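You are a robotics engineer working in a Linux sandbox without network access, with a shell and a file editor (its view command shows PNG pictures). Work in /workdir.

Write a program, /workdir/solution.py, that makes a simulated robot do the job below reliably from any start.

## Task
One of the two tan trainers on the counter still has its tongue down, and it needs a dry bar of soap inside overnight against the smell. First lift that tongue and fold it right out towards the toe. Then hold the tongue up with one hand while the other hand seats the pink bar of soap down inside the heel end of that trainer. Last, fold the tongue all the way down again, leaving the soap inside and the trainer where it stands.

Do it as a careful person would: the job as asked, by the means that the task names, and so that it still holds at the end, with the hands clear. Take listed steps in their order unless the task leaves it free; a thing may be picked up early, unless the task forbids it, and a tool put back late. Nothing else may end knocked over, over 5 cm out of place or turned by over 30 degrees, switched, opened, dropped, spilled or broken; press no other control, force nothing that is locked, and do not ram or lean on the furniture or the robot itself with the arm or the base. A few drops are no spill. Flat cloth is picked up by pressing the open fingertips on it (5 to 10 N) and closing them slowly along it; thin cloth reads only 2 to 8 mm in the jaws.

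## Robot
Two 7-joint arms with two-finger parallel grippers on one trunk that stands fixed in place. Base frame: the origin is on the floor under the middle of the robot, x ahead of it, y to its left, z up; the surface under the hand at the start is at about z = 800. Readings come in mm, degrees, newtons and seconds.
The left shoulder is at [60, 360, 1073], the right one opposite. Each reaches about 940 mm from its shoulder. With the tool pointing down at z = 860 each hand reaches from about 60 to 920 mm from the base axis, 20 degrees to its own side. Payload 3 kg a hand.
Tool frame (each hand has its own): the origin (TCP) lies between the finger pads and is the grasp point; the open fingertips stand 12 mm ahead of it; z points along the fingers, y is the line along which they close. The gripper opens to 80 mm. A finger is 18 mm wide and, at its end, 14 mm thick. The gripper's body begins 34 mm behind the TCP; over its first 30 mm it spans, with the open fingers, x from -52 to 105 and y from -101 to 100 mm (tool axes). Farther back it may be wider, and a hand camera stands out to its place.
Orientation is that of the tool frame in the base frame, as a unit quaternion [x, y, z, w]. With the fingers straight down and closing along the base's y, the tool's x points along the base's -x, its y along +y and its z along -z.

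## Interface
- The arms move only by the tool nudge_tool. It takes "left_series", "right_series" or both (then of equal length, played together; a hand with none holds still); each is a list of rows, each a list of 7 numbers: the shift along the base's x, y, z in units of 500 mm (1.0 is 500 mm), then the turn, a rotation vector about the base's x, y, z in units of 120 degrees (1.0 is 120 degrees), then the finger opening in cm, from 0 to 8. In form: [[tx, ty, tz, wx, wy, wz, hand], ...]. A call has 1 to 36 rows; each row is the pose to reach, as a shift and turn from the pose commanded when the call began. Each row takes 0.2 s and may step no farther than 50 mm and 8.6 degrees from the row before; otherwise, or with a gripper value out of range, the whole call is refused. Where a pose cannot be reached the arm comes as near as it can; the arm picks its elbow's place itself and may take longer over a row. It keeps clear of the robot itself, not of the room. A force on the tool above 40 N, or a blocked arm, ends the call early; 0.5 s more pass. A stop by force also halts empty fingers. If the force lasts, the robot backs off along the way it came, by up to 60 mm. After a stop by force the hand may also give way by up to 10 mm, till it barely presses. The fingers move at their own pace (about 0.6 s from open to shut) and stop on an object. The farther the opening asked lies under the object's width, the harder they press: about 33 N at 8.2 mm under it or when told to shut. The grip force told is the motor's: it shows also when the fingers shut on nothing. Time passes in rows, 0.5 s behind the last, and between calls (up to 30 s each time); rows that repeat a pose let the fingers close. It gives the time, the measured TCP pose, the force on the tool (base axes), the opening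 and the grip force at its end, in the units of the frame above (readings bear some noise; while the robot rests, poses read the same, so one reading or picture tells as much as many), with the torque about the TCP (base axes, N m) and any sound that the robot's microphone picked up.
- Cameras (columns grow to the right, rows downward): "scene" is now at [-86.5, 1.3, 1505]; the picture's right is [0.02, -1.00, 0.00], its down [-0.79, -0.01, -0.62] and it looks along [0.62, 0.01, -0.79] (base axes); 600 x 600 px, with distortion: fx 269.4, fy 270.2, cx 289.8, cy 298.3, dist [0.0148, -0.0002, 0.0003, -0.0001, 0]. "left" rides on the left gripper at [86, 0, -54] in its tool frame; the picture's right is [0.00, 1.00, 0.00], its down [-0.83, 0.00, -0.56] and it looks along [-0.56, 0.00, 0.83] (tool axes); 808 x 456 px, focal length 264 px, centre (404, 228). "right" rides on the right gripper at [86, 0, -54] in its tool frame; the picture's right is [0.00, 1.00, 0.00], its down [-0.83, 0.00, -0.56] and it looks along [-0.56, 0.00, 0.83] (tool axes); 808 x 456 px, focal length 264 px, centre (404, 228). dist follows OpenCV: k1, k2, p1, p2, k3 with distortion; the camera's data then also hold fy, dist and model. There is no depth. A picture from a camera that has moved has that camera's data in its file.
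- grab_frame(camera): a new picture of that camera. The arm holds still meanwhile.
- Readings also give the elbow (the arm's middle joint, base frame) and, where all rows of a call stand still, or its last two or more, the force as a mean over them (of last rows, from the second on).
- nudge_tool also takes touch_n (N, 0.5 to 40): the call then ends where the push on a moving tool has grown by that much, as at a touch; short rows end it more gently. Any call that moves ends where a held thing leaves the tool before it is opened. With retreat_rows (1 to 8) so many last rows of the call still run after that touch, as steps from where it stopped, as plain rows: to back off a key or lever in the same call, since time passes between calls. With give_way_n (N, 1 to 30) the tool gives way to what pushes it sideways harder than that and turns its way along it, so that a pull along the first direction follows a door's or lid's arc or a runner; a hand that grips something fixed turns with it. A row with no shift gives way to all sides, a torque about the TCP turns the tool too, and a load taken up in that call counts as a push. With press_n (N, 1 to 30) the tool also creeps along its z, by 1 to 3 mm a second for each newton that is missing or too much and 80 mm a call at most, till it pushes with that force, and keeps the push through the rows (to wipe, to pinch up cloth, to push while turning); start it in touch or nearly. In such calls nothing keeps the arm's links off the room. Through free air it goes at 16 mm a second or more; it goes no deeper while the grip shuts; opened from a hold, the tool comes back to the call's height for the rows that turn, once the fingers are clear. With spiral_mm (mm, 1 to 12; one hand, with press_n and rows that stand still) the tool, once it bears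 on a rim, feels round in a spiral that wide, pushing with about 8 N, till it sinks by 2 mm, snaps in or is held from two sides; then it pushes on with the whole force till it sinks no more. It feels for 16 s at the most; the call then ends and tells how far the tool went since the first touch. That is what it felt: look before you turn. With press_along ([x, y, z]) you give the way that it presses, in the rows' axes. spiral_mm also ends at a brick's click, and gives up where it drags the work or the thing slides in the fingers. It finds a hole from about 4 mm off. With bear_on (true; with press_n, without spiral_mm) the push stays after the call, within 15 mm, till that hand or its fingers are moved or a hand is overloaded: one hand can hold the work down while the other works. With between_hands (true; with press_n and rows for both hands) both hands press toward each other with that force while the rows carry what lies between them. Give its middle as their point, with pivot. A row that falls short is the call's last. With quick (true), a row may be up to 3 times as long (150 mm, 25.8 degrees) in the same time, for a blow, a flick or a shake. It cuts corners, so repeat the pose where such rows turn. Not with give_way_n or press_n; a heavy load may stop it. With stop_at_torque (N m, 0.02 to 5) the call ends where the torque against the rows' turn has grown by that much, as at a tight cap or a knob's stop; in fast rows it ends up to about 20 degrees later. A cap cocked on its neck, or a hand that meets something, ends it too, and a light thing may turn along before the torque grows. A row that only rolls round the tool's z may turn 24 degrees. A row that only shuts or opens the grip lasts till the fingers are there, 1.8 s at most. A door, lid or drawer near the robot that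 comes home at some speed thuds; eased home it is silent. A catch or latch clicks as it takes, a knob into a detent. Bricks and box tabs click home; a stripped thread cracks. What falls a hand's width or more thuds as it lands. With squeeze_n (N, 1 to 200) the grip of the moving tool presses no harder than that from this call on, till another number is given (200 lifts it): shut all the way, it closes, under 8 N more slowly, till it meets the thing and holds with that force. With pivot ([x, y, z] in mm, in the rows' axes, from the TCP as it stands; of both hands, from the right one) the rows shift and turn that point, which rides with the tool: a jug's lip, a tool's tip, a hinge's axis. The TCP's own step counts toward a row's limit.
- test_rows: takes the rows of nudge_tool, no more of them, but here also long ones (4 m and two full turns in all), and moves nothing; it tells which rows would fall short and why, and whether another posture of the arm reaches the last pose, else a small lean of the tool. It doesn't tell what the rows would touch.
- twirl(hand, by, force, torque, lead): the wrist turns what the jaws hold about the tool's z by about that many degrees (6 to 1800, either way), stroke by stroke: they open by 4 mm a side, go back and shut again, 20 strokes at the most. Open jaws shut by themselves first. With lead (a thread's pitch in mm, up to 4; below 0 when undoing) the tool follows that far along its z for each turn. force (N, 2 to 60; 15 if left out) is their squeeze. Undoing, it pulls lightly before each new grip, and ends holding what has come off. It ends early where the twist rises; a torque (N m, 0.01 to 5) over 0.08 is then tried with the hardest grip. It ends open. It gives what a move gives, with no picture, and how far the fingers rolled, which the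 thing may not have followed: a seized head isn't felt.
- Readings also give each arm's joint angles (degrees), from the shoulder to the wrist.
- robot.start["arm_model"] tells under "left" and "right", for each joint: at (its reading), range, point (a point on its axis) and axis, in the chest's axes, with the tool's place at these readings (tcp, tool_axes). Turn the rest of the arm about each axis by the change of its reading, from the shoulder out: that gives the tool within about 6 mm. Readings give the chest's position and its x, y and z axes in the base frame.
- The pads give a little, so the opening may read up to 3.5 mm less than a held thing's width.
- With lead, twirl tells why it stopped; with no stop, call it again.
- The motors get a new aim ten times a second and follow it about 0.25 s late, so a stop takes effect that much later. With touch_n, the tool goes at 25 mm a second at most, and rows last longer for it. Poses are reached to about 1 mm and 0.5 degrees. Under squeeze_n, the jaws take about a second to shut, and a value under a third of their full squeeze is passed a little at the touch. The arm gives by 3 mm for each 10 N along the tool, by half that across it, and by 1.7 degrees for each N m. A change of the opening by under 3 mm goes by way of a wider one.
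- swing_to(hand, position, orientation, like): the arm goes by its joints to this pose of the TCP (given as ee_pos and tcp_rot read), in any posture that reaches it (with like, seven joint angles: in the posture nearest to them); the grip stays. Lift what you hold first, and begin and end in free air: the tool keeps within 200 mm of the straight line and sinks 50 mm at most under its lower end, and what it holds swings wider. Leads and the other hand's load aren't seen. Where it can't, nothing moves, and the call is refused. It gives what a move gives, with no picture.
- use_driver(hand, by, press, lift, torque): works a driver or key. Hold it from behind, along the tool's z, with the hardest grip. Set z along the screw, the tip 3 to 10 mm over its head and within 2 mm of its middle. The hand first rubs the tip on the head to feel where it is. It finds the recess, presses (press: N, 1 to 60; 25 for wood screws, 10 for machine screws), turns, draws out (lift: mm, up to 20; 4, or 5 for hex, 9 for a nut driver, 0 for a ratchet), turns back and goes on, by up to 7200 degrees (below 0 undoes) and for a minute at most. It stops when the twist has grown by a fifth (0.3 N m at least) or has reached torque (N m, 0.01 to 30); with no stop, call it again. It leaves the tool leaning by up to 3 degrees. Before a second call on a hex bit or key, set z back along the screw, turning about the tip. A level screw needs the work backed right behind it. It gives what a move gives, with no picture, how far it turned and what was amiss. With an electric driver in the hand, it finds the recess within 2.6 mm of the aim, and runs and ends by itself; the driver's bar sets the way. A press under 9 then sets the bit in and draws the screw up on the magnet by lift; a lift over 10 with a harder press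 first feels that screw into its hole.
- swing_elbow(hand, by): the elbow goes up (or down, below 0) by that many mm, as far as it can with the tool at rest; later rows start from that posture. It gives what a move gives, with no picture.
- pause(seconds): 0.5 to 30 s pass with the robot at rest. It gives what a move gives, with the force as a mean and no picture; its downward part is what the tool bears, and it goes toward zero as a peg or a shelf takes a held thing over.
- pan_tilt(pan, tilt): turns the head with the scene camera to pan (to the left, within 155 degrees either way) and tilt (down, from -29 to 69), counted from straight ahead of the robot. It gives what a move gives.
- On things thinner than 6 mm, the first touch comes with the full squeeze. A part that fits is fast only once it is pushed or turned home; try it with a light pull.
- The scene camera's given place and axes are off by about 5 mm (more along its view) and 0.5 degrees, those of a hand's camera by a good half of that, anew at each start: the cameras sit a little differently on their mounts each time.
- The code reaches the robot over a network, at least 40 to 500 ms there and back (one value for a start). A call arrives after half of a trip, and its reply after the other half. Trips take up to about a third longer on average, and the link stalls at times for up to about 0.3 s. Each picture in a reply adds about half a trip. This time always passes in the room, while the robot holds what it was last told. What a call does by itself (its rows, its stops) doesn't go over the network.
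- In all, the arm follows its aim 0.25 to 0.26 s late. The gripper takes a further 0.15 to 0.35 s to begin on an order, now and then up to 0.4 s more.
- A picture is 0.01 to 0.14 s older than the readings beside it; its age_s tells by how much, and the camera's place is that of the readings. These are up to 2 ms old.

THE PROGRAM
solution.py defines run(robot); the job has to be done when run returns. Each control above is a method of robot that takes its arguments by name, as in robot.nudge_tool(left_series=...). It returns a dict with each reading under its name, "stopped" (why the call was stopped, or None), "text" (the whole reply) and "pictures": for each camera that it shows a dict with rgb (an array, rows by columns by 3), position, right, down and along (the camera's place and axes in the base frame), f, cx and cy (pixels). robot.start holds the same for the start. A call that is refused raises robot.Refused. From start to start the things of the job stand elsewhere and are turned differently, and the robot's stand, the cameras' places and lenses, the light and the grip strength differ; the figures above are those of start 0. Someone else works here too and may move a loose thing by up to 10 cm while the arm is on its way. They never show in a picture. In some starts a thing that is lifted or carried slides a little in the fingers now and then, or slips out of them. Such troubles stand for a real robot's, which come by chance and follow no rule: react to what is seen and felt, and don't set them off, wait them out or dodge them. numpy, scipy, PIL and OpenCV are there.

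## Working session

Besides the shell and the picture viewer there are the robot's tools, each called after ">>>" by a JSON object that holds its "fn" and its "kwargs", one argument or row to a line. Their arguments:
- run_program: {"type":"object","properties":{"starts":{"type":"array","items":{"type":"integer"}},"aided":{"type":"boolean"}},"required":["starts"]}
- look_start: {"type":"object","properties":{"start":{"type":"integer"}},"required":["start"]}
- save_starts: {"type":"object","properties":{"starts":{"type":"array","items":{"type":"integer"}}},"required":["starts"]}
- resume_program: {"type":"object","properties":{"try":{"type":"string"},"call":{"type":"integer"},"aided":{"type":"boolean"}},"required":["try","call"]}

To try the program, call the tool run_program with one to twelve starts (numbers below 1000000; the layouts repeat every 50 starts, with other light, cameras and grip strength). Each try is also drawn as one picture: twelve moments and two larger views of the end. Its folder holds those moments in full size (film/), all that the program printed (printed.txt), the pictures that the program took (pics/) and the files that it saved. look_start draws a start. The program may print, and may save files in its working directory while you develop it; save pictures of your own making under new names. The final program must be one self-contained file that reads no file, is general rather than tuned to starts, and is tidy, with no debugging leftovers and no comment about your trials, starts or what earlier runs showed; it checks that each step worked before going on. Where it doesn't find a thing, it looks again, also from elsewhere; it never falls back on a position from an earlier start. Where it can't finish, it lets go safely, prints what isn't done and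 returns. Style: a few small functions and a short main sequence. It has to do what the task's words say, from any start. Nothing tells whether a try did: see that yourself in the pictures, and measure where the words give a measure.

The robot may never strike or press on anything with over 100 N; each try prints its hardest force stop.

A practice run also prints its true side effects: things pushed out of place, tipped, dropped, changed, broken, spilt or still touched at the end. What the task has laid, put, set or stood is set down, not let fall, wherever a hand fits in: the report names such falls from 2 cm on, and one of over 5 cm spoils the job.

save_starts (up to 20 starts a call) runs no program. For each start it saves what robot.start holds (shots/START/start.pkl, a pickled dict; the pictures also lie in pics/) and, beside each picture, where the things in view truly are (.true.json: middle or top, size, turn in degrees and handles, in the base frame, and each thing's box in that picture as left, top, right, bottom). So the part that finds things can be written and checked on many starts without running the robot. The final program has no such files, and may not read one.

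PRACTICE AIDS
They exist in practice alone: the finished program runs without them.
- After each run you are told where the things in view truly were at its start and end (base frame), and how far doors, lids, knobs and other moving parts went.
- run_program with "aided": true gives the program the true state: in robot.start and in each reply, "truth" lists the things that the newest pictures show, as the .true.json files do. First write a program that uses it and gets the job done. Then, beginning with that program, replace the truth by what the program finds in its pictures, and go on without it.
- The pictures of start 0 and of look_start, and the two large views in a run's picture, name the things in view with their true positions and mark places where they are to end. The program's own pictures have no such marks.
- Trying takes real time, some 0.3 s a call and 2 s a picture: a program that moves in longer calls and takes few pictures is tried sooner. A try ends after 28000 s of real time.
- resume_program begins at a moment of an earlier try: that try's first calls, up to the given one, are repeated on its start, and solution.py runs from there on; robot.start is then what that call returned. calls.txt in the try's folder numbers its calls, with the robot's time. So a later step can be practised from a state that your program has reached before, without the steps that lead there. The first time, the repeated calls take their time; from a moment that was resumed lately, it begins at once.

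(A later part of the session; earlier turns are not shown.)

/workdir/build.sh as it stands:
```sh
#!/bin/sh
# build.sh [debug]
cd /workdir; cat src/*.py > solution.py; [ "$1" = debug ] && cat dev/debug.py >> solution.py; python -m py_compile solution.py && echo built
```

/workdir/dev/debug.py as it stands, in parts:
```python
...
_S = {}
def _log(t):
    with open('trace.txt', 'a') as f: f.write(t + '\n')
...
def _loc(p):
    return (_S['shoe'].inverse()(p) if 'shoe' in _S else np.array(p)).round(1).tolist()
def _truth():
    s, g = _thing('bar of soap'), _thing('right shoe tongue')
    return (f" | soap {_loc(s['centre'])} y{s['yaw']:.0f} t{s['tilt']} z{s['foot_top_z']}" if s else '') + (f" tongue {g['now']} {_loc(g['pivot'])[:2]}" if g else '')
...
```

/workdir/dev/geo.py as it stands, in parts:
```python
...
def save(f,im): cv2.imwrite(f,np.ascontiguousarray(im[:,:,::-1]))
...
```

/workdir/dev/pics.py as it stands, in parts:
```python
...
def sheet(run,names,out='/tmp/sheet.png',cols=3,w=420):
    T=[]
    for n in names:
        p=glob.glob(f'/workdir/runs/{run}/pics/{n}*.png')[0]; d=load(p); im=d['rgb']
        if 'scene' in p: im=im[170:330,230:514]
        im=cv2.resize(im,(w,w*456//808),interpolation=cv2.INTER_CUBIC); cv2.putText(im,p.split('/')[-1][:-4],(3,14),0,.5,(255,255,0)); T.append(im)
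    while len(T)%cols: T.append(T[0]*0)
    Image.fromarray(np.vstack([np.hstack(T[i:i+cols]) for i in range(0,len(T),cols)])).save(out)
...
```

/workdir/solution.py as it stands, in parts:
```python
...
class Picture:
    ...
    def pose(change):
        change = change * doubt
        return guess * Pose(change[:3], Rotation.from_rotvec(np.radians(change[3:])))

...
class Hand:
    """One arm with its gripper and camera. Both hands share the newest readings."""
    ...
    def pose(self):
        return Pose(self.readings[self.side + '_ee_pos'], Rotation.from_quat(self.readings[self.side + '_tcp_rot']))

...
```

>>> {"fn": "run_program", "kwargs": {
  "starts": [516,517,518,519,521,522,524,525,526,528,533,545]
}}

```text
start 516: the program ran to its end; ended at 312 s after 153 calls; force stops 0; side effects: none; picture: runs/056_start516/film.png
truly, at the start (base frame, mm): right shoe tongue middle [702.0, 65.0, 904.0], turned to -0.0 degrees (shut 0.0, open 160.0); bar of soap middle [433.0, -129.0, 815.0], turned -6.0 degrees; inside of the right trainer top [695.0, 61.0, 836.0], turned 8.0 degrees; shoelace middle [633.0, -191.0, 802.0]; left tan trainer middle [711.0, 192.0, 861.0], turned 10.0 degrees; shoelace middle [632.0, -335.0, 802.0]; toothbrush middle [738.0, 338.0, 863.0], turned 51.0 degrees; right tan trainer middle [694.0, 63.0, 861.0], turned 8.0 degrees; tile cleaner bottle trigger middle [897.0, -306.0, 1025.0], turned to -0.0 degrees (shut 0.0, open 20.0); left shoe tongue middle [836.0, 214.0, 892.0], turned to 159.7 degrees (shut 0.0, open 160.0)
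truly, at the end (base frame, mm): right shoe tongue middle [702.0, 64.0, 904.0], turned to -0.0 degrees (shut 0.0, open 160.0); bar of soap middle [620.0, 48.0, 851.0], turned 2.0 degrees; inside of the right trainer top [696.0, 60.0, 836.0], turned 9.0 degrees; dryer door middle [646.0, -606.0, 1022.0], turned to 0.0 degrees (shut 0.0, open 115.0)
truly, parts that move: right shoe tongue turns from 0 (shut) to 160 (open) degrees: -0 at the start, -0 to 159.9 on the way, -0 at the end; tile cleaner bottle trigger turns from 0 (shut) to 20 (open) degrees: -0 at the start, -0 to -0 on the way, -0 at the end; left shoe tongue turns from 0 (shut) to 160 (open) degrees: 159.7 at the start, 159.7 to 159.7 on the way, 159.7 at the end; dryer door turns from 0 (shut) to 115 (open) degrees: 0 at the start, 0 to 0 on the way, 0 at the end; dial turns from 0 (shut) to 355 (open) degrees: 0 at the start, 0 to 0 on the way, 0 at the end
Done: the soap lies in the heel and the tongue is down.

start 517: the program ran to its end; ended at 255 s after 155 calls; force stops 0; side effects: none; picture: runs/056_start517/film.png
truly, at the start (base frame, mm): right shoe tongue middle [652.0, 64.0, 904.0], turned to -0.0 degrees (shut 0.0, open 160.0); bar of soap middle [365.0, -69.0, 815.0], turned 79.0 degrees; inside of the right trainer top [645.0, 61.0, 836.0], turned 8.0 degrees; left tan trainer middle [661.0, 192.0, 861.0], turned 10.0 degrees; toothbrush middle [688.0, 338.0, 863.0], turned 51.0 degrees; tile cleaner bottle trigger middle [847.0, -306.0, 1025.0], turned to -0.0 degrees (shut 0.0, open 20.0); left shoe tongue middle [786.0, 214.0, 892.0], turned to 159.7 degrees (shut 0.0, open 160.0); right tan trainer middle [644.0, 63.0, 861.0], turned 8.0 degrees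; clear plastic box middle [697.0, 336.0, 830.0], turned -78.0 degrees; shoelace middle [583.0, -191.0, 802.0]; clear lid middle [696.0, 341.0, 802.0], turned -78.0 degrees
truly, at the end (base frame, mm): right shoe tongue middle [652.0, 64.0, 904.0], turned to -0.0 degrees (shut 0.0, open 160.0); bar of soap middle [567.0, 49.0, 851.0], turned 1.0 degrees; inside of the right trainer top [645.0, 61.0, 836.0], turned 8.0 degrees; dryer door middle [596.0, -606.0, 1022.0], turned to 0.0 degrees (shut 0.0, open 115.0); toothbrush middle [688.0, 338.0, 863.0], turned 51.0 degrees; shoelace middle [582.0, -336.0, 802.0]
truly, parts that move: right shoe tongue turns from 0 (shut) to 160 (open) degrees: -0 at the start, -0 to 160 on the way, -0 at the end; tile cleaner bottle trigger turns from 0 (shut) to 20 (open) degrees: -0 at the start, -0 to -0 on the way, -0 at the end; left shoe tongue turns from 0 (shut) to 160 (open) degrees: 159.7 at the start, 159.7 to 159.7 on the way, 159.7 at the end; dryer door turns from 0 (shut) to 115 (open) degrees: 0 at the start, 0 to 0 on the way, 0 at the end; dial turns from 0 (shut) to 355 (open) degrees: 0 at the start, 0 to 0 on the way, 0 at the end
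Done: the soap lies in the heel and the tongue is down.

start 518: the program ran to its end; ended at 305 s after 155 calls; force stops 0; side effects: none; picture: runs/056_start518/film.png
truly, at the start (base frame, mm): right shoe tongue middle [652.0, 65.0, 904.0], turned to -0.0 degrees (shut 0.0, open 160.0); bar of soap middle [416.0, -193.0, 815.0], turned -165.0 degrees; inside of the right trainer top [645.0, 61.0, 836.0], turned 8.0 degrees; shoelace middle [583.0, -191.0, 802.0]; shoelace middle [582.0, -335.0, 802.0]; tile cleaner bottle trigger middle [847.0, -306.0, 1025.0], turned to -0.0 degrees (shut 0.0, open 20.0); left tan trainer middle [661.0, 192.0, 861.0], turned 10.0 degrees; dial middle [720.0, -350.0, 848.0], turned to 0.0 degrees (shut 0.0, open 355.0); toothbrush middle [688.0, 338.0, 863.0], turned 51.0 degrees; right tan trainer middle [644.0, 63.0, 861.0], turned 8.0 degrees; sponge middle [750.0, -265.0, 816.0]; left shoe tongue middle [786.0, 214.0, 892.0], turned to 159.7 degrees (shut 0.0, open 160.0); kitchen timer middle [720.0, -350.0, 817.0], turned -100.0 degrees
truly, at the end (base frame, mm): right shoe tongue middle [652.0, 66.0, 904.0], turned to -0.0 degrees (shut 0.0, open 160.0); bar of soap middle [566.0, 49.0, 851.0], turned 179.0 degrees; inside of the right trainer top [645.0, 63.0, 836.0], turned 8.0 degrees; dryer door middle [596.0, -606.0, 1022.0], turned to 0.0 degrees (shut 0.0, open 115.0); toothbrush middle [688.0, 338.0, 863.0], turned 51.0 degrees; shoelace middle [582.0, -335.0, 802.0]
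truly, parts that move: right shoe tongue turns from 0 (shut) to 160 (open) degrees: -0 at the start, -0 to 159.3 on the way, -0 at the end; tile cleaner bottle trigger turns from 0 (shut) to 20 (open) degrees: -0 at the start, -0 to -0 on the way, -0 at the end; dial turns from 0 (shut) to 355 (open) degrees: 0 at the start, 0 to 0 on the way, 0 at the end; left shoe tongue turns from 0 (shut) to 160 (open) degrees: 159.7 at the start, 159.7 to 159.7 on the way, 159.7 at the end; dryer door turns from 0 (shut) to 115 (open) degrees: 0 at the start, 0 to 0 on the way, 0 at the end
Done: the soap lies in the heel and the tongue is down.

start 519: the program ran to its end; ended at 471 s after 255 calls; force stops 1, the hardest at 40 N; side effects: none; picture: runs/056_start519/film.png
truly, at the start (base frame, mm): right shoe tongue middle [652.0, 114.0, 904.0], turned to -0.0 degrees (shut 0.0, open 160.0); bar of soap middle [417.0, -76.0, 815.0], turned 51.0 degrees; inside of the right trainer top [645.0, 111.0, 836.0], turned 8.0 degrees; toothbrush middle [688.0, 388.0, 863.0], turned 51.0 degrees; clear plastic box middle [697.0, 386.0, 830.0], turned -78.0 degrees; left tan trainer middle [661.0, 242.0, 861.0], turned 10.0 degrees; clear lid middle [696.0, 391.0, 802.0], turned -78.0 degrees; left shoe tongue middle [786.0, 264.0, 892.0], turned to 159.7 degrees (shut 0.0, open 160.0); shoelace middle [583.0, -141.0, 802.0]; shoelace middle [582.0, -286.0, 802.0]; tile cleaner bottle trigger middle [847.0, -256.0, 1025.0], turned to -0.0 degrees (shut 0.0, open 20.0); right tan trainer middle [644.0, 113.0, 861.0], turned 8.0 degrees; dryer door middle [596.0, -556.0, 1022.0], turned to 0.0 degrees (shut 0.0, open 115.0); dial middle [720.0, -300.0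, 848.0], turned to 0.0 degrees (shut 0.0, open 355.0); spray head middle [819.0, 683.0, 1105.0], turned to 0.0 degrees (shut -25.0, open 30.0); bottle cap middle [904.0, 176.0, 1028.0], turned -140.0 degrees
truly, at the end (base frame, mm): right shoe tongue middle [651.0, 113.0, 904.0], turned to -0.0 degrees (shut 0.0, open 160.0); bar of soap middle [574.0, 105.0, 850.0], turned 12.0 degrees; inside of the right trainer top [644.0, 109.0, 836.0], turned 8.0 degrees; dryer door middle [596.0, -556.0, 1022.0], turned to 0.0 degrees (shut 0.0, open 115.0); toothbrush middle [688.0, 388.0, 863.0], turned 51.0 degrees; left tan trainer middle [661.0, 242.0, 861.0], turned 10.0 degrees; clear plastic box middle [697.0, 386.0, 830.0], turned -78.0 degrees
truly, parts that move: right shoe tongue turns from 0 (shut) to 160 (open) degrees: -0 at the start, -0 to 160 on the way, -0 at the end; left shoe tongue turns from 0 (shut) to 160 (open) degrees: 159.7 at the start, 159.7 to 159.7 on the way, 159.7 at the end; tile cleaner bottle trigger turns from 0 (shut) to 20 (open) degrees: -0 at the start, -0 to -0 on the way, -0 at the end; dryer door turns from 0 (shut) to 115 (open) degrees: 0 at the start, 0 to 0 on the way, 0 at the end; dial turns from 0 (shut) to 355 (open) degrees: 0 at the start, 0 to 0 on the way, 0 at the end; spray head turns from -25 (shut) to 30 (open) degrees: 0 at the start, 0 to 0 on the way, 0 at the end
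Looking at the soap again: the right hand has lost its grip.
Done: the soap lies in the heel and the tongue is down.

start 521: the program ran to its end; ended at 296 s after 157 calls; force stops 0; side effects: none; picture: runs/056_start521/film.png
truly, at the start (base frame, mm): right shoe tongue middle [602.0, 64.0, 904.0], turned to -0.0 degrees (shut 0.0, open 160.0); bar of soap middle [380.0, -174.0, 815.0], turned 104.0 degrees; inside of the right trainer top [595.0, 61.0, 836.0], turned 8.0 degrees; tile cleaner bottle trigger middle [797.0, -306.0, 1025.0], turned to -0.0 degrees (shut 0.0, open 20.0); toothbrush middle [638.0, 338.0, 863.0], turned 51.0 degrees; left tan trainer middle [611.0, 192.0, 861.0], turned 10.0 degrees; left shoe tongue middle [736.0, 214.0, 892.0], turned to 159.7 degrees (shut 0.0, open 160.0); tile cleaner bottle middle [810.0, -340.0, 935.0], turned -70.0 degrees; clear plastic box middle [647.0, 336.0, 830.0], turned -78.0 degrees; dial middle [670.0, -350.0, 848.0], turned to 0.0 degrees (shut 0.0, open 355.0); sponge middle [700.0, -265.0, 816.0]; clear lid middle [646.0, 341.0, 802.0], turned -78.0 degrees; right tan trainer middle [594.0, 63.0, 861.0], turned 8.0 degrees; kitchen timer middle [670.0, -350.0, 817.0], turned -100.0 degrees; shoelace middle [533.0, -191.0, 802.0]; bottle cap middle [854.0, 126.0, 1028.0], turned -140.0 degrees
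truly, at the end (base frame, mm): right shoe tongue middle [601.0, 62.0, 904.0], turned to -0.0 degrees (shut 0.0, open 160.0); bar of soap middle [514.0, 46.0, 851.0], turned 179.0 degrees; inside of the right trainer top [594.0, 59.0, 836.0], turned 8.0 degrees; dryer door middle [546.0, -606.0, 1022.0], turned to 0.0 degrees (shut 0.0, open 115.0); toothbrush middle [638.0, 338.0, 863.0], turned 51.0 degrees; shoelace middle [532.0, -336.0, 802.0]; clear plastic box middle [647.0, 336.0, 830.0], turned -78.0 degrees; clear lid middle [646.0, 341.0, 802.0], turned -78.0 degrees; left tan trainer middle [611.0, 192.0, 861.0], turned 10.0 degrees
truly, parts that move: right shoe tongue turns from 0 (shut) to 160 (open) degrees: -0 at the start, -0 to 160 on the way, -0 at the end; tile cleaner bottle trigger turns from 0 (shut) to 20 (open) degrees: -0 at the start, -0 to -0 on the way, -0 at the end; left shoe tongue turns from 0 (shut) to 160 (open) degrees: 159.7 at the start, 159.7 to 159.7 on the way, 159.7 at the end; dial turns from 0 (shut) to 355 (open) degrees: 0 at the start, 0 to 0 on the way, 0 at the end; dryer door turns from 0 (shut) to 115 (open) degrees: 0 at the start, 0 to 0 on the way, 0 at the end
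Done: the soap lies in the heel and the tongue is down.

start 522: the program ran to its end; ended at 280 s after 159 calls; force stops 0; side effects: none; picture: runs/056_start522/film.png
truly, at the start (base frame, mm): right shoe tongue middle [602.0, 64.0, 904.0], turned to -0.0 degrees (shut 0.0, open 160.0); bar of soap middle [432.0, -183.0, 815.0], turned 136.0 degrees; inside of the right trainer top [595.0, 61.0, 836.0], turned 8.0 degrees; tile cleaner bottle trigger middle [797.0, -306.0, 1025.0], turned to -0.0 degrees (shut 0.0, open 20.0); bottle cap middle [854.0, 126.0, 1028.0], turned -140.0 degrees; left shoe tongue middle [736.0, 214.0, 892.0], turned to 159.7 degrees (shut 0.0, open 160.0); toothbrush middle [638.0, 338.0, 863.0], turned 51.0 degrees; bottle cap middle [942.0, 167.0, 1118.0], turned -125.0 degrees; left tan trainer middle [611.0, 192.0, 861.0], turned 10.0 degrees; clear plastic box middle [647.0, 336.0, 830.0], turned -78.0 degrees; clear lid middle [646.0, 341.0, 802.0], turned -78.0 degrees; shoe soap bottle middle [854.0, 126.0, 916.0], turned -140.0 degrees; spray head middle [769.0, 633.0, 1105.0], turned to 0.0 degrees (shut -25.0, open 30.0); big water bottle middle [942.0, 167.0, 961.0], turned -125.0 degrees; right tan trainer middle [594.0, 63.0, 861.0], turned 8.0 degrees; dial middle [670.0, -350.0, 848.0], turned to 0.0 degrees (shut 0.0, open 355.0)
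truly, at the end (base frame, mm): right shoe tongue middle [602.0, 65.0, 904.0], turned to -0.0 degrees (shut 0.0, open 160.0); bar of soap middle [515.0, 46.0, 851.0], turned -177.0 degrees; inside of the right trainer top [595.0, 61.0, 836.0], turned 9.0 degrees; dryer door middle [546.0, -606.0, 1022.0], turned to 0.0 degrees (shut 0.0, open 115.0); toothbrush middle [638.0, 338.0, 863.0], turned 51.0 degrees; shoelace middle [532.0, -336.0, 802.0]; clear plastic box middle [647.0, 336.0, 830.0], turned -78.0 degrees; clear lid middle [646.0, 341.0, 802.0], turned -78.0 degrees; left tan trainer middle [611.0, 192.0, 861.0], turned 10.0 degrees
truly, parts that move: right shoe tongue turns from 0 (shut) to 160 (open) degrees: -0 at the start, -0 to 159.4 on the way, -0 at the end; tile cleaner bottle trigger turns from 0 (shut) to 20 (open) degrees: -0 at the start, -0 to -0 on the way, -0 at the end; left shoe tongue turns from 0 (shut) to 160 (open) degrees: 159.7 at the start, 159.7 to 159.7 on the way, 159.7 at the end; spray head turns from -25 (shut) to 30 (open) degrees: 0 at the start, 0 to 0 on the way, 0 at the end; dial turns from 0 (shut) to 355 (open) degrees: 0 at the start, 0 to 0 on the way, 0 at the end; dryer door turns from 0 (shut) to 115 (open) degrees: 0 at the start, 0 to 0 on the way, 0 at the end
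Done: the soap lies in the heel and the tongue is down.

start 524: the program ran to its end; ended at 253 s after 155 calls; force stops 0; side effects: none; picture: runs/056_start524/film.png
truly, at the start (base frame, mm): right shoe tongue middle [652.0, 115.0, 904.0], turned to -0.0 degrees (shut 0.0, open 160.0); bar of soap middle [387.0, -88.0, 815.0], turned -60.0 degrees; inside of the right trainer top [645.0, 111.0, 836.0], turned 8.0 degrees; tile cleaner bottle trigger middle [847.0, -256.0, 1025.0], turned to -0.0 degrees (shut 0.0, open 20.0); shoelace middle [583.0, -141.0, 802.0]; left tan trainer middle [661.0, 242.0, 861.0], turned 10.0 degrees; right tan trainer middle [644.0, 113.0, 861.0], turned 8.0 degrees; toothbrush middle [688.0, 388.0, 863.0], turned 51.0 degrees; shoelace middle [582.0, -285.0, 802.0]; dial middle [720.0, -300.0, 848.0], turned to 0.0 degrees (shut 0.0, open 355.0)
truly, at the end (base frame, mm): right shoe tongue middle [653.0, 115.0, 904.0], turned to -0.0 degrees (shut 0.0, open 160.0); bar of soap middle [573.0, 101.0, 850.0], turned 1.0 degrees; inside of the right trainer top [646.0, 111.0, 836.0], turned 8.0 degrees; dryer door middle [596.0, -556.0, 1022.0], turned to 0.0 degrees (shut 0.0, open 115.0); toothbrush middle [688.0, 388.0, 863.0], turned 51.0 degrees; left tan trainer middle [661.0, 242.0, 861.0], turned 10.0 degrees; clear plastic box middle [697.0, 387.0, 830.0], turned -78.0 degrees
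truly, parts that move: right shoe tongue turns from 0 (shut) to 160 (open) degrees: -0 at the start, -0 to 160 on the way, -0 at the end; tile cleaner bottle trigger turns from 0 (shut) to 20 (open) degrees: -0 at the start, -0 to -0 on the way, -0 at the end; dial turns from 0 (shut) to 355 (open) degrees: 0 at the start, 0 to 0 on the way, 0 at the end; dryer door turns from 0 (shut) to 115 (open) degrees: 0 at the start, 0 to 0 on the way, 0 at the end; left shoe tongue turns from 0 (shut) to 160 (open) degrees: 159.7 at the start, 159.7 to 159.7 on the way, 159.7 at the end
Done: the soap lies in the heel and the tongue is down.

start 525: the program ran to its end; ended at 301 s after 157 calls; force stops 0; side effects: none; picture: runs/056_start525/film.png
truly, at the start (base frame, mm): right shoe tongue middle [652.0, 65.0, 904.0], turned to -0.0 degrees (shut 0.0, open 160.0); bar of soap middle [376.0, -66.0, 815.0], turned -80.0 degrees; inside of the right trainer top [645.0, 61.0, 836.0], turned 8.0 degrees; tile cleaner bottle trigger middle [847.0, -306.0, 1025.0], turned to -0.0 degrees (shut 0.0, open 20.0); bottle cap middle [904.0, 126.0, 1028.0], turned -140.0 degrees; left shoe tongue middle [786.0, 214.0, 892.0], turned to 159.7 degrees (shut 0.0, open 160.0); bottle cap middle [992.0, 167.0, 1118.0], turned -125.0 degrees; toothbrush middle [688.0, 338.0, 863.0], turned 51.0 degrees; dial middle [720.0, -350.0, 848.0], turned to 0.0 degrees (shut 0.0, open 355.0); dryer door middle [596.0, -606.0, 1022.0], turned to 0.0 degrees (shut 0.0, open 115.0); left tan trainer middle [661.0, 192.0, 861.0], turned 10.0 degrees; shoelace middle [582.0, -335.0, 802.0]; shoelace middle [583.0, -191.0, 802.0]; clear plastic box middle [697.0, 337.0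, 830.0], turned -78.0 degrees; kitchen timer middle [720.0, -350.0, 817.0], turned -100.0 degrees; tile cleaner bottle middle [860.0, -340.0, 935.0], turned -70.0 degrees
truly, at the end (base frame, mm): right shoe tongue middle [652.0, 63.0, 904.0], turned to -0.0 degrees (shut 0.0, open 160.0); bar of soap middle [576.0, 51.0, 850.0], turned -2.0 degrees; inside of the right trainer top [646.0, 60.0, 836.0], turned 8.0 degrees; dryer door middle [596.0, -606.0, 1022.0], turned to 0.0 degrees (shut 0.0, open 115.0); toothbrush middle [688.0, 338.0, 863.0], turned 51.0 degrees; shoelace middle [582.0, -335.0, 802.0]
truly, parts that move: right shoe tongue turns from 0 (shut) to 160 (open) degrees: -0 at the start, -0 to 160 on the way, -0 at the end; tile cleaner bottle trigger turns from 0 (shut) to 20 (open) degrees: -0 at the start, -0 to -0 on the way, -0 at the end; left shoe tongue turns from 0 (shut) to 160 (open) degrees: 159.7 at the start, 159.7 to 159.7 on the way, 159.7 at the end; dial turns from 0 (shut) to 355 (open) degrees: 0 at the start, 0 to 0 on the way, 0 at the end; dryer door turns from 0 (shut) to 115 (open) degrees: 0 at the start, 0 to 0 on the way, 0 at the end
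Done: the soap lies in the heel and the tongue is down.

start 526: the program ran to its end; ended at 654 s after 395 calls; force stops 0; side effects: none; picture: runs/056_start526/film.png
truly, at the start (base frame, mm): right shoe tongue middle [702.0, 64.0, 904.0], turned to -0.0 degrees (shut 0.0, open 160.0); bar of soap middle [467.0, -74.0, 815.0], turned 88.0 degrees; inside of the right trainer top [695.0, 61.0, 836.0], turned 8.0 degrees; tile cleaner bottle trigger middle [897.0, -306.0, 1025.0], turned to -0.0 degrees (shut 0.0, open 20.0); shoelace middle [633.0, -191.0, 802.0]; left tan trainer middle [711.0, 192.0, 861.0], turned 10.0 degrees; shoelace middle [632.0, -336.0, 802.0]; dial middle [770.0, -350.0, 848.0], turned to 0.0 degrees (shut 0.0, open 355.0); toothbrush middle [738.0, 338.0, 863.0], turned 51.0 degrees; right tan trainer middle [694.0, 63.0, 861.0], turned 8.0 degrees; dryer door middle [646.0, -606.0, 1022.0], turned to 0.0 degrees (shut 0.0, open 115.0); sponge middle [800.0, -265.0, 816.0]; kitchen timer middle [770.0, -350.0, 817.0], turned -100.0 degrees; clear plastic box middle [747.0, 336.0, 830.0], turned -78.0 degrees; tile cleaner bottle middle [910.0, -340.0, 935.0], turned -70.0 degrees; left shoe tongue middle [836.0, 214.0, 892.0], turned to 159.7 degrees (shut 0.0, open 160.0)
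truly, at the end (base frame, mm): right shoe tongue middle [704.0, 66.0, 904.0], turned to -0.0 degrees (shut 0.0, open 160.0); bar of soap middle [619.0, 46.0, 851.0], turned -179.0 degrees; inside of the right trainer top [698.0, 63.0, 836.0], turned 10.0 degrees; dryer door middle [646.0, -606.0, 1022.0], turned to 0.0 degrees (shut 0.0, open 115.0)
truly, parts that move: right shoe tongue turns from 0 (shut) to 160 (open) degrees: -0 at the start, -0 to 159.2 on the way, -0 at the end; tile cleaner bottle trigger turns from 0 (shut) to 20 (open) degrees: -0 at the start, -0 to -0 on the way, -0 at the end; dial turns from 0 (shut) to 355 (open) degrees: 0 at the start, 0 to 0 on the way, 0 at the end; dryer door turns from 0 (shut) to 115 (open) degrees: 0 at the start, 0 to 0 on the way, 0 at the end; left shoe tongue turns from 0 (shut) to 160 (open) degrees: 159.7 at the start, 159.7 to 159.7 on the way, 159.7 at the end
Looking at the soap again: stopped in row 8 (left hand): the held thing left the tool; the commanded pose is now the measured one.
Looking at the soap again: stopped in row 12 (left hand): the held thing left the tool; the commanded pose is now the measured one.
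Looking at the soap again: stopped in row 14 (left hand): the held thing left the tool; the commanded pose is now the measured one.
Looking at the soap again: stopped in row 11 (right hand): the held thing left the tool; the commanded pose is now the measured one.
Looking at the soap again: the left hand has lost its grip.
Done: the soap lies in the heel and the tongue is down.

start 528: the program ran to its end; ended at 393 s after 211 calls; force stops 0; side effects: none; picture: runs/056_start528/film.png
truly, at the start (base frame, mm): right shoe tongue middle [652.0, 114.0, 904.0], turned to -0.0 degrees (shut 0.0, open 160.0); bar of soap middle [374.0, -14.0, 815.0], turned 20.0 degrees; inside of the right trainer top [645.0, 111.0, 836.0], turned 8.0 degrees; tile cleaner bottle trigger middle [847.0, -256.0, 1025.0], turned to -0.0 degrees (shut 0.0, open 20.0); toothbrush middle [688.0, 388.0, 863.0], turned 51.0 degrees; left tan trainer middle [661.0, 242.0, 861.0], turned 10.0 degrees; left shoe tongue middle [786.0, 264.0, 892.0], turned to 159.7 degrees (shut 0.0, open 160.0); clear plastic box middle [697.0, 386.0, 830.0], turned -78.0 degrees; clear lid middle [696.0, 391.0, 802.0], turned -78.0 degrees; dial middle [720.0, -300.0, 848.0], turned to 0.0 degrees (shut 0.0, open 355.0); shoelace middle [583.0, -141.0, 802.0]; shoelace middle [582.0, -286.0, 802.0]; sponge middle [750.0, -215.0, 816.0]; bottle cap middle [904.0, 176.0, 1028.0], turned -140.0 degrees; kitchen timer middle [720.0, -300.0, 817.0], turned -100.0 degrees; right tan trainer middle [644.0, 113.0, 861.0], turned 8.0 degrees
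truly, at the end (base frame, mm): right shoe tongue middle [654.0, 115.0, 904.0], turned to -0.0 degrees (shut 0.0, open 160.0); bar of soap middle [575.0, 100.0, 850.0], turned 0.0 degrees; inside of the right trainer top [648.0, 111.0, 836.0], turned 9.0 degrees; dryer door middle [596.0, -556.0, 1022.0], turned to 0.0 degrees (shut 0.0, open 115.0); toothbrush middle [688.0, 388.0, 863.0], turned 51.0 degrees; left tan trainer middle [661.0, 242.0, 861.0], turned 10.0 degrees
truly, parts that move: right shoe tongue turns from 0 (shut) to 160 (open) degrees: -0 at the start, -0 to 159.8 on the way, -0 at the end; tile cleaner bottle trigger turns from 0 (shut) to 20 (open) degrees: -0 at the start, -0 to -0 on the way, -0 at the end; left shoe tongue turns from 0 (shut) to 160 (open) degrees: 159.7 at the start, 159.7 to 159.7 on the way, 159.7 at the end; dial turns from 0 (shut) to 355 (open) degrees: 0 at the start, 0 to 0 on the way, 0 at the end; dryer door turns from 0 (shut) to 115 (open) degrees: 0 at the start, 0 to 0 on the way, 0 at the end
Looking at the soap again: stopped in row 8 (right hand): the held thing left the tool; the commanded pose is now the measured one.
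Done: the soap lies in the heel and the tongue is down.

start 533: the program ran to its end; ended at 252 s after 155 calls; force stops 0; side effects: none; picture: runs/056_start533/film.png
truly, at the start (base frame, mm): right shoe tongue middle [602.0, 114.0, 904.0], turned to -0.0 degrees (shut 0.0, open 160.0); bar of soap middle [401.0, -72.0, 815.0], turned 112.0 degrees; inside of the right trainer top [595.0, 111.0, 836.0], turned 8.0 degrees; toothbrush middle [638.0, 388.0, 863.0], turned 51.0 degrees; left shoe tongue middle [736.0, 264.0, 892.0], turned to 159.7 degrees (shut 0.0, open 160.0); clear plastic box middle [647.0, 386.0, 830.0], turned -78.0 degrees; left tan trainer middle [611.0, 242.0, 861.0], turned 10.0 degrees; clear lid middle [646.0, 391.0, 802.0], turned -78.0 degrees; tile cleaner bottle trigger middle [797.0, -256.0, 1025.0], turned to -0.0 degrees (shut 0.0, open 20.0); bottle cap middle [854.0, 176.0, 1028.0], turned -140.0 degrees; spray head middle [769.0, 683.0, 1105.0], turned to 0.0 degrees (shut -25.0, open 30.0); right tan trainer middle [594.0, 113.0, 861.0], turned 8.0 degrees; bottle cap middle [942.0, 217.0, 1118.0], turned -125.0 degrees; shoelace middle [533.0, -141.0, 802.0]; shoe soap bottle middle [854.0, 176.0, 916.0], turned -140.0 degrees; green basin middle [851.0, 425.0, 839.0], turned -90.0 degrees
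truly, at the end (base frame, mm): right shoe tongue middle [602.0, 116.0, 904.0], turned to -0.0 degrees (shut 0.0, open 160.0); bar of soap middle [518.0, 98.0, 851.0], turned -178.0 degrees; inside of the right trainer top [595.0, 112.0, 836.0], turned 9.0 degrees; dryer door middle [546.0, -556.0, 1022.0], turned to 0.0 degrees (shut 0.0, open 115.0); toothbrush middle [638.0, 388.0, 863.0], turned 51.0 degrees; clear plastic box middle [647.0, 386.0, 830.0], turned -78.0 degrees; left tan trainer middle [611.0, 242.0, 861.0], turned 10.0 degrees; shoelace middle [532.0, -286.0, 802.0]; clear lid middle [646.0, 391.0, 802.0], turned -78.0 degrees; dryer heat knob middle [546.0, -625.0, 836.0], turned to 0.0 degrees (shut 0.0, open 90.0)
truly, parts that move: right shoe tongue turns from 0 (shut) to 160 (open) degrees: -0 at the start, -0 to 159.5 on the way, -0 at the end; left shoe tongue turns from 0 (shut) to 160 (open) degrees: 159.7 at the start, 159.7 to 159.7 on the way, 159.7 at the end; tile cleaner bottle trigger turns from 0 (shut) to 20 (open) degrees: -0 at the start, -0 to -0 on the way, -0 at the end; spray head turns from -25 (shut) to 30 (open) degrees: 0 at the start, 0 to 0 on the way, 0 at the end; dial turns from 0 (shut) to 355 (open) degrees: 0 at the start, 0 to 0 on the way, 0 at the end; dryer door turns from 0 (shut) to 115 (open) degrees: 0 at the start, 0 to 0 on the way, 0 at the end; dryer heat knob turns from 0 (shut) to 90 (open) degrees: 0 at the start, 0 to 0 on the way, 0 at the end
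Done: the soap lies in the heel and the tongue is down.

start 545: the program ran to its end; ended at 268 s after 159 calls; force stops 1, the hardest at 40 N; side effects: none; picture: runs/056_start545/film.png
truly, at the start (base frame, mm): right shoe tongue middle [602.0, 64.0, 904.0], turned to -0.0 degrees (shut 0.0, open 160.0); bar of soap middle [362.0, -136.0, 815.0], turned 69.0 degrees; inside of the right trainer top [595.0, 61.0, 836.0], turned 8.0 degrees; tile cleaner bottle trigger middle [797.0, -306.0, 1025.0], turned to -0.0 degrees (shut 0.0, open 20.0); toothbrush middle [638.0, 338.0, 863.0], turned 51.0 degrees; left shoe tongue middle [736.0, 214.0, 892.0], turned to 159.7 degrees (shut 0.0, open 160.0); clear plastic box middle [647.0, 336.0, 830.0], turned -78.0 degrees; left tan trainer middle [611.0, 192.0, 861.0], turned 10.0 degrees; clear lid middle [646.0, 341.0, 802.0], turned -78.0 degrees; bottle cap middle [854.0, 126.0, 1028.0], turned -140.0 degrees; spray head middle [769.0, 633.0, 1105.0], turned to 0.0 degrees (shut -25.0, open 30.0); tile cleaner bottle middle [810.0, -340.0, 935.0], turned -70.0 degrees; dial middle [670.0, -350.0, 848.0], turned to 0.0 degrees (shut 0.0, open 355.0); right tan trainer middle [594.0, 63.0, 861.0], turned 8.0 degrees; sponge middle [700.0, -265.0, 816.0]; bottle cap middle [942.0, 167.0, 1118.0], turned -125.0 degrees
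truly, at the end (base frame, mm): right shoe tongue middle [601.0, 63.0, 904.0], turned to -0.0 degrees (shut 0.0, open 160.0); bar of soap middle [522.0, 48.0, 850.0], turned 2.0 degrees; inside of the right trainer top [594.0, 59.0, 836.0], turned 9.0 degrees; dryer door middle [546.0, -606.0, 1022.0], turned to 0.0 degrees (shut 0.0, open 115.0); toothbrush middle [638.0, 338.0, 863.0], turned 51.0 degrees; shoelace middle [532.0, -336.0, 802.0]; clear plastic box middle [647.0, 336.0, 830.0], turned -78.0 degrees; clear lid middle [646.0, 341.0, 802.0], turned -78.0 degrees; left tan trainer middle [611.0, 192.0, 861.0], turned 10.0 degrees
truly, parts that move: right shoe tongue turns from 0 (shut) to 160 (open) degrees: -0 at the start, -0 to 159.9 on the way, -0 at the end; tile cleaner bottle trigger turns from 0 (shut) to 20 (open) degrees: -0 at the start, -0 to -0 on the way, -0 at the end; left shoe tongue turns from 0 (shut) to 160 (open) degrees: 159.7 at the start, 159.7 to 159.7 on the way, 159.7 at the end; spray head turns from -25 (shut) to 30 (open) degrees: 0 at the start, 0 to 0 on the way, 0 at the end; dial turns from 0 (shut) to 355 (open) degrees: 0 at the start, 0 to 0 on the way, 0 at the end; dryer door turns from 0 (shut) to 115 (open) degrees: 0 at the start, 0 to 0 on the way, 0 at the end
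Done: the soap lies in the heel and the tongue is down.
```

```bash
cd /workdir; cat dev/pics.py | head -30; for s in 519 526 528; do echo $s; ls runs/056_start$s/pics/*.png | xargs -n1 basename | sed 's/.png//' | tr '\n' ' '; echo; done
```

```text
import sys,json,glob,numpy as np
from PIL import Image
exec(''.join(open(f'/workdir/src/{n}.py').read() for n in ('a_geometry','b_vision','c_hand','d_tongue','e_soap')))
np.set_printoptions(suppress=True,precision=0)
def load(p):
    d=json.load(open(p[:-4]+'.json')); d['rgb']=np.array(Image.open(p).convert('RGB')); return d
def sheet(run,names,out='/tmp/sheet.png',cols=3,w=420):
    T=[]
    for n in names:
        p=glob.glob(f'/workdir/runs/{run}/pics/{n}*.png')[0]; d=load(p); im=d['rgb']
        if 'scene' in p: im=im[170:330,230:514]
        im=cv2.resize(im,(w,w*456//808),interpolation=cv2.INTER_CUBIC); cv2.putText(im,p.split('/')[-1][:-4],(3,14),0,.5,(255,255,0)); T.append(im)
    while len(T)%cols: T.append(T[0]*0)
    Image.fromarray(np.vstack([np.hstack(T[i:i+cols]) for i in range(0,len(T),cols)])).save(out)
def soaps(run):
    for p in sorted(glob.glob(f'/workdir/runs/{run}/pics/*.png')):
        P=Picture(load(p)); o=pink_outline(P)
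        if o is None: continue
        s=soap_on_counter(P); print(p.split('/')[-1][:-4], s and (s.place[:2].round().tolist(),round(s.yaw)), end='; ')
519
000_left 000_right 000_scene 009_scene 011_left 030_left 048_left 050_left 051_left 059_scene 062_left 074_left 075_right 089_left 099_right 118_left 119_left 126_scene 128_scene 130_right 145_scene 147_scene 149_right 164_scene 167_left 177_left 178_right 190_left 199_right 259_left 260_left 262_left 279_left 289_left 290_left 
526
000_left 000_right 000_scene 009_scene 011_left 033_left 035_left 036_left 044_scene 047_left 059_left 060_right 074_left 085_right 114_left 116_left 123_scene 125_scene 127_right 142_scene 145_left 163_left 164_left 171_scene 174_left 192_left 193_left 199_scene 201_scene 203_right 217_scene 220_left 230_left 231_right 243_left 268_left 269_left 276_scene 279_left 288_left 289_right 301_left 310_right 370_left 371_left 373_left 404_left 405_left 408_left 424_left 434_left 435_left 
528
000_left 000_right 000_scene 010_scene 012_left 015_left 037_left 040_left 041_left 048_scene 051_left 063_left 064_right 078_left 106_left 107_left 114_scene 117_left 128_left 129_right 141_left 151_right 211_left 212_left 214_left 232_left 241_left 242_left 
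```

```bash
cd /workdir && python - <<'E'
exec(open('dev/pics.py').read())
sheet('056_start519',['089','099','118','126','130','149'],'/tmp/a.png',3,380)
sheet('056_start526',['301','310','370','371','404','435'],'/tmp/b.png',3,380)
sheet('056_start528',['078','106','114'],'/tmp/c.png',3,380)
Image.fromarray(np.vstack([np.array(Image.open(f'/tmp/{n}.png')) for n in 'abc'])).save('/tmp/sheet.png')
E
awk '$1>=300 && $1<=375' runs/056_start526/calls.txt | awk '{printf "%s:%s:%s ",$1,$2,substr($4,1,5)}'; echo; ls runs/056_start526/film
```

```text
300:491.7:pause 301:496.2:nudge 302:497.2:pause 303:498.3:nudge 304:499.3:pause 305:500.4:nudge 306:501.4:pause 307:504.8:nudge 308:505.8:nudge 309:507.1:nudge 310:508.2:pause 311:512.5:nudge 312:513.6:pause 313:514.7:nudge 314:515.8:pause 315:516.8:pause 316:521.4:nudge 317:522.5:nudge 318:524.1:pause 319:525.1:nudge 320:526.2:nudge 321:527.1:swing 322:531.1:nudge 323:532.0:swing 324:532.9:nudge 325:534.4:swing 326:537.6:nudge 327:539.0:swing 328:542.7:nudge 329:542.8:grab_ 330:544.0:grab_ 331:544.9:nudge 332:545.0:grab_ 333:547.2:swing 334:549.2:nudge 335:550.2:pause 336:554.8:nudge 337:557.2:nudge 338:558.8:pause 339:563.3:nudge 340:564.4:pause 341:567.0:nudge 342:567.7:nudge 343:568.8:pause 344:575.5:nudge 345:576.6:pause 346:577.7:nudge 347:578.7:pause 348:579.8:pause 349:584.4:nudge 350:585.7:nudge 351:587.2:pause 352:588.2:nudge 353:589.5:nudge 354:590.3:swing 355:594.2:nudge 356:595.1:swing 357:596.0:nudge 358:596.9:swing 359:600.2:nudge 360:601.2:swing 361:604.6:nudge 362:604.6:grab_ 363:605.9:grab_ 364:606.8:nudge 365:606.8:grab_ 366:609.9:nudge 367:611.0:pause 368:615.5:nudge 369:617.3:nudge 370:618.8:pause 371:620.6:nudge 372:622.2:nudge 373:623.9:nudge 374:625.7:nudge 375:627.5:nudge 
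00_0s.png
01_35s.png
02_65s.png
03_89s.png
04_140s.png
05_177s.png
06_232s.png
07_300s.png
08_413s.png
09_489s.png
10_576s.png
11_654s.png
```

View /tmp/sheet.png

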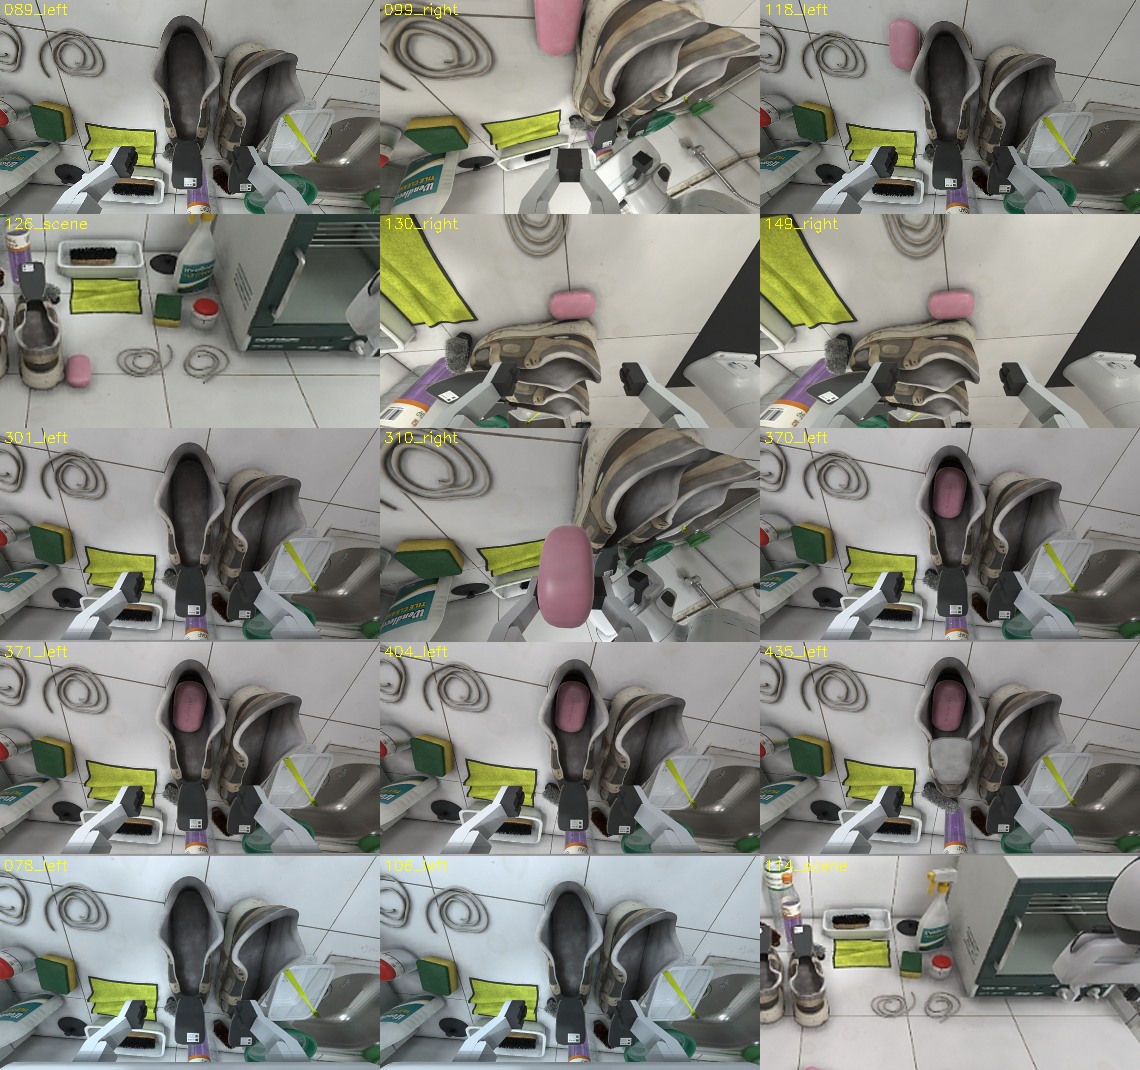

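```bash
cd /workdir && python - <<'E'
import cv2,numpy as np
a=cv2.imread('runs/056_start526/pics/310_right.png')[260:456,400:680]
b=cv2.imread('runs/056_start526/film/09_489s.png'); print(b.shape)
h,w=b.shape[:2]; b=b[int(.25*h):int(.58*h),int(.28*w):int(.62*w)]
c=cv2.imread('runs/056_start526/film/10_576s.png')[int(.25*h):int(.58*h),int(.28*w):int(.62*w)]
r=lambda i: cv2.resize(i,(int(i.shape[1]*380/i.shape[0]),380),interpolation=cv2.INTER_CUBIC)
cv2.imwrite('/tmp/z.png',np.hstack([r(a),r(b),r(c)]))
E
awk '$1>=262 && $1<=300' runs/056_start526/calls.txt | awk '{printf "%s:%s:%s ",$1,$2,substr($4,1,5)}'; echo; grep -h "left.*lost\|RAISED" runs/0[34]*/trace.txt | sed -E 's/[0-9]+//g' | sort | uniq -c | sort -rn | head
```

```text
(400, 640, 3)
262:425.2:nudge 263:426.4:nudge 264:428.6:nudge 265:428.7:grab_ 266:430.9:swing 267:432.7:nudge 268:433.8:pause 269:438.7:nudge 270:441.1:nudge 271:442.6:pause 272:445.9:nudge 273:445.9:grab_ 274:448.4:nudge 275:449.4:pause 276:452.0:nudge 277:453.0:pause 278:458.9:nudge 279:459.9:pause 280:460.9:nudge 281:462.0:pause 282:463.7:nudge 283:465.2:pause 284:466.6:nudge 285:467.9:nudge 286:468.9:pause 287:471.2:nudge 288:472.3:pause 289:473.5:nudge 290:474.6:pause 291:475.5:nudge 292:476.6:pause 293:478.7:nudge 294:479.8:pause 295:480.8:nudge 296:481.9:pause 297:488.7:nudge 298:489.6:nudge 299:490.6:nudge 300:491.7:pause 
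     18   pick_soap RAISED Failed the right hand fell short
     18   drag_soap RAISED Failed the right hand fell short
     10   hand_over RAISED Failed stopped in row  (left hand): the held thing left the tool; the commanded pose is now the measured one
      4   hand_over RAISED Failed the right hand could not get where it had to go
      3   hand_over RAISED Failed the left hand could not get where it had to go
      2   pick_soap RAISED Failed the soap cannot be picked up
      2   lay_flat RAISED Failed the soap does not lie flat in the heel
      1   lower_soap RAISED Failed the right hand has lost its grip
      1   lower_soap RAISED Failed stopped in row  (left hand): the held thing left the tool; the commanded pose is now the measured one
      1   let_go RAISED Failed the right hand could not get where it had to go
```

View /tmp/z.png

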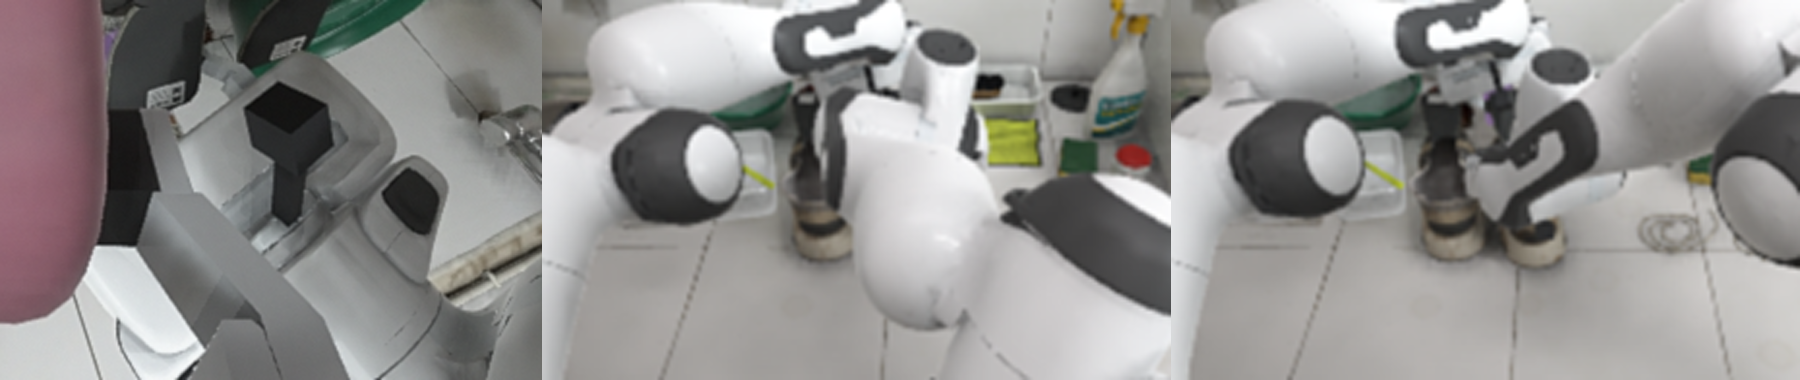

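```bash
cd /workdir && cat >> dev/debug.py <<'E'
_g2 = Hand.go
def _gw(h, *g, **k):
    r = _g2(h, *g, **k)
    L = _S.get('left')
    if L is not None and L.load == 'tongue':
        if abs(L.width - _S.get('lw', 0)) > 1.5:
            _S['lw'] = L.width
            _log(f"{h.readings['t']:5.0f} LEFTW {L.width} F {L.force} after {h.side} to {_loc(h.pose.place)} {list(k)}" + _truth())
    else: _S['lw'] = 0
    return r
Hand.go = _gw
E
./build.sh debug
```

```text
built
```

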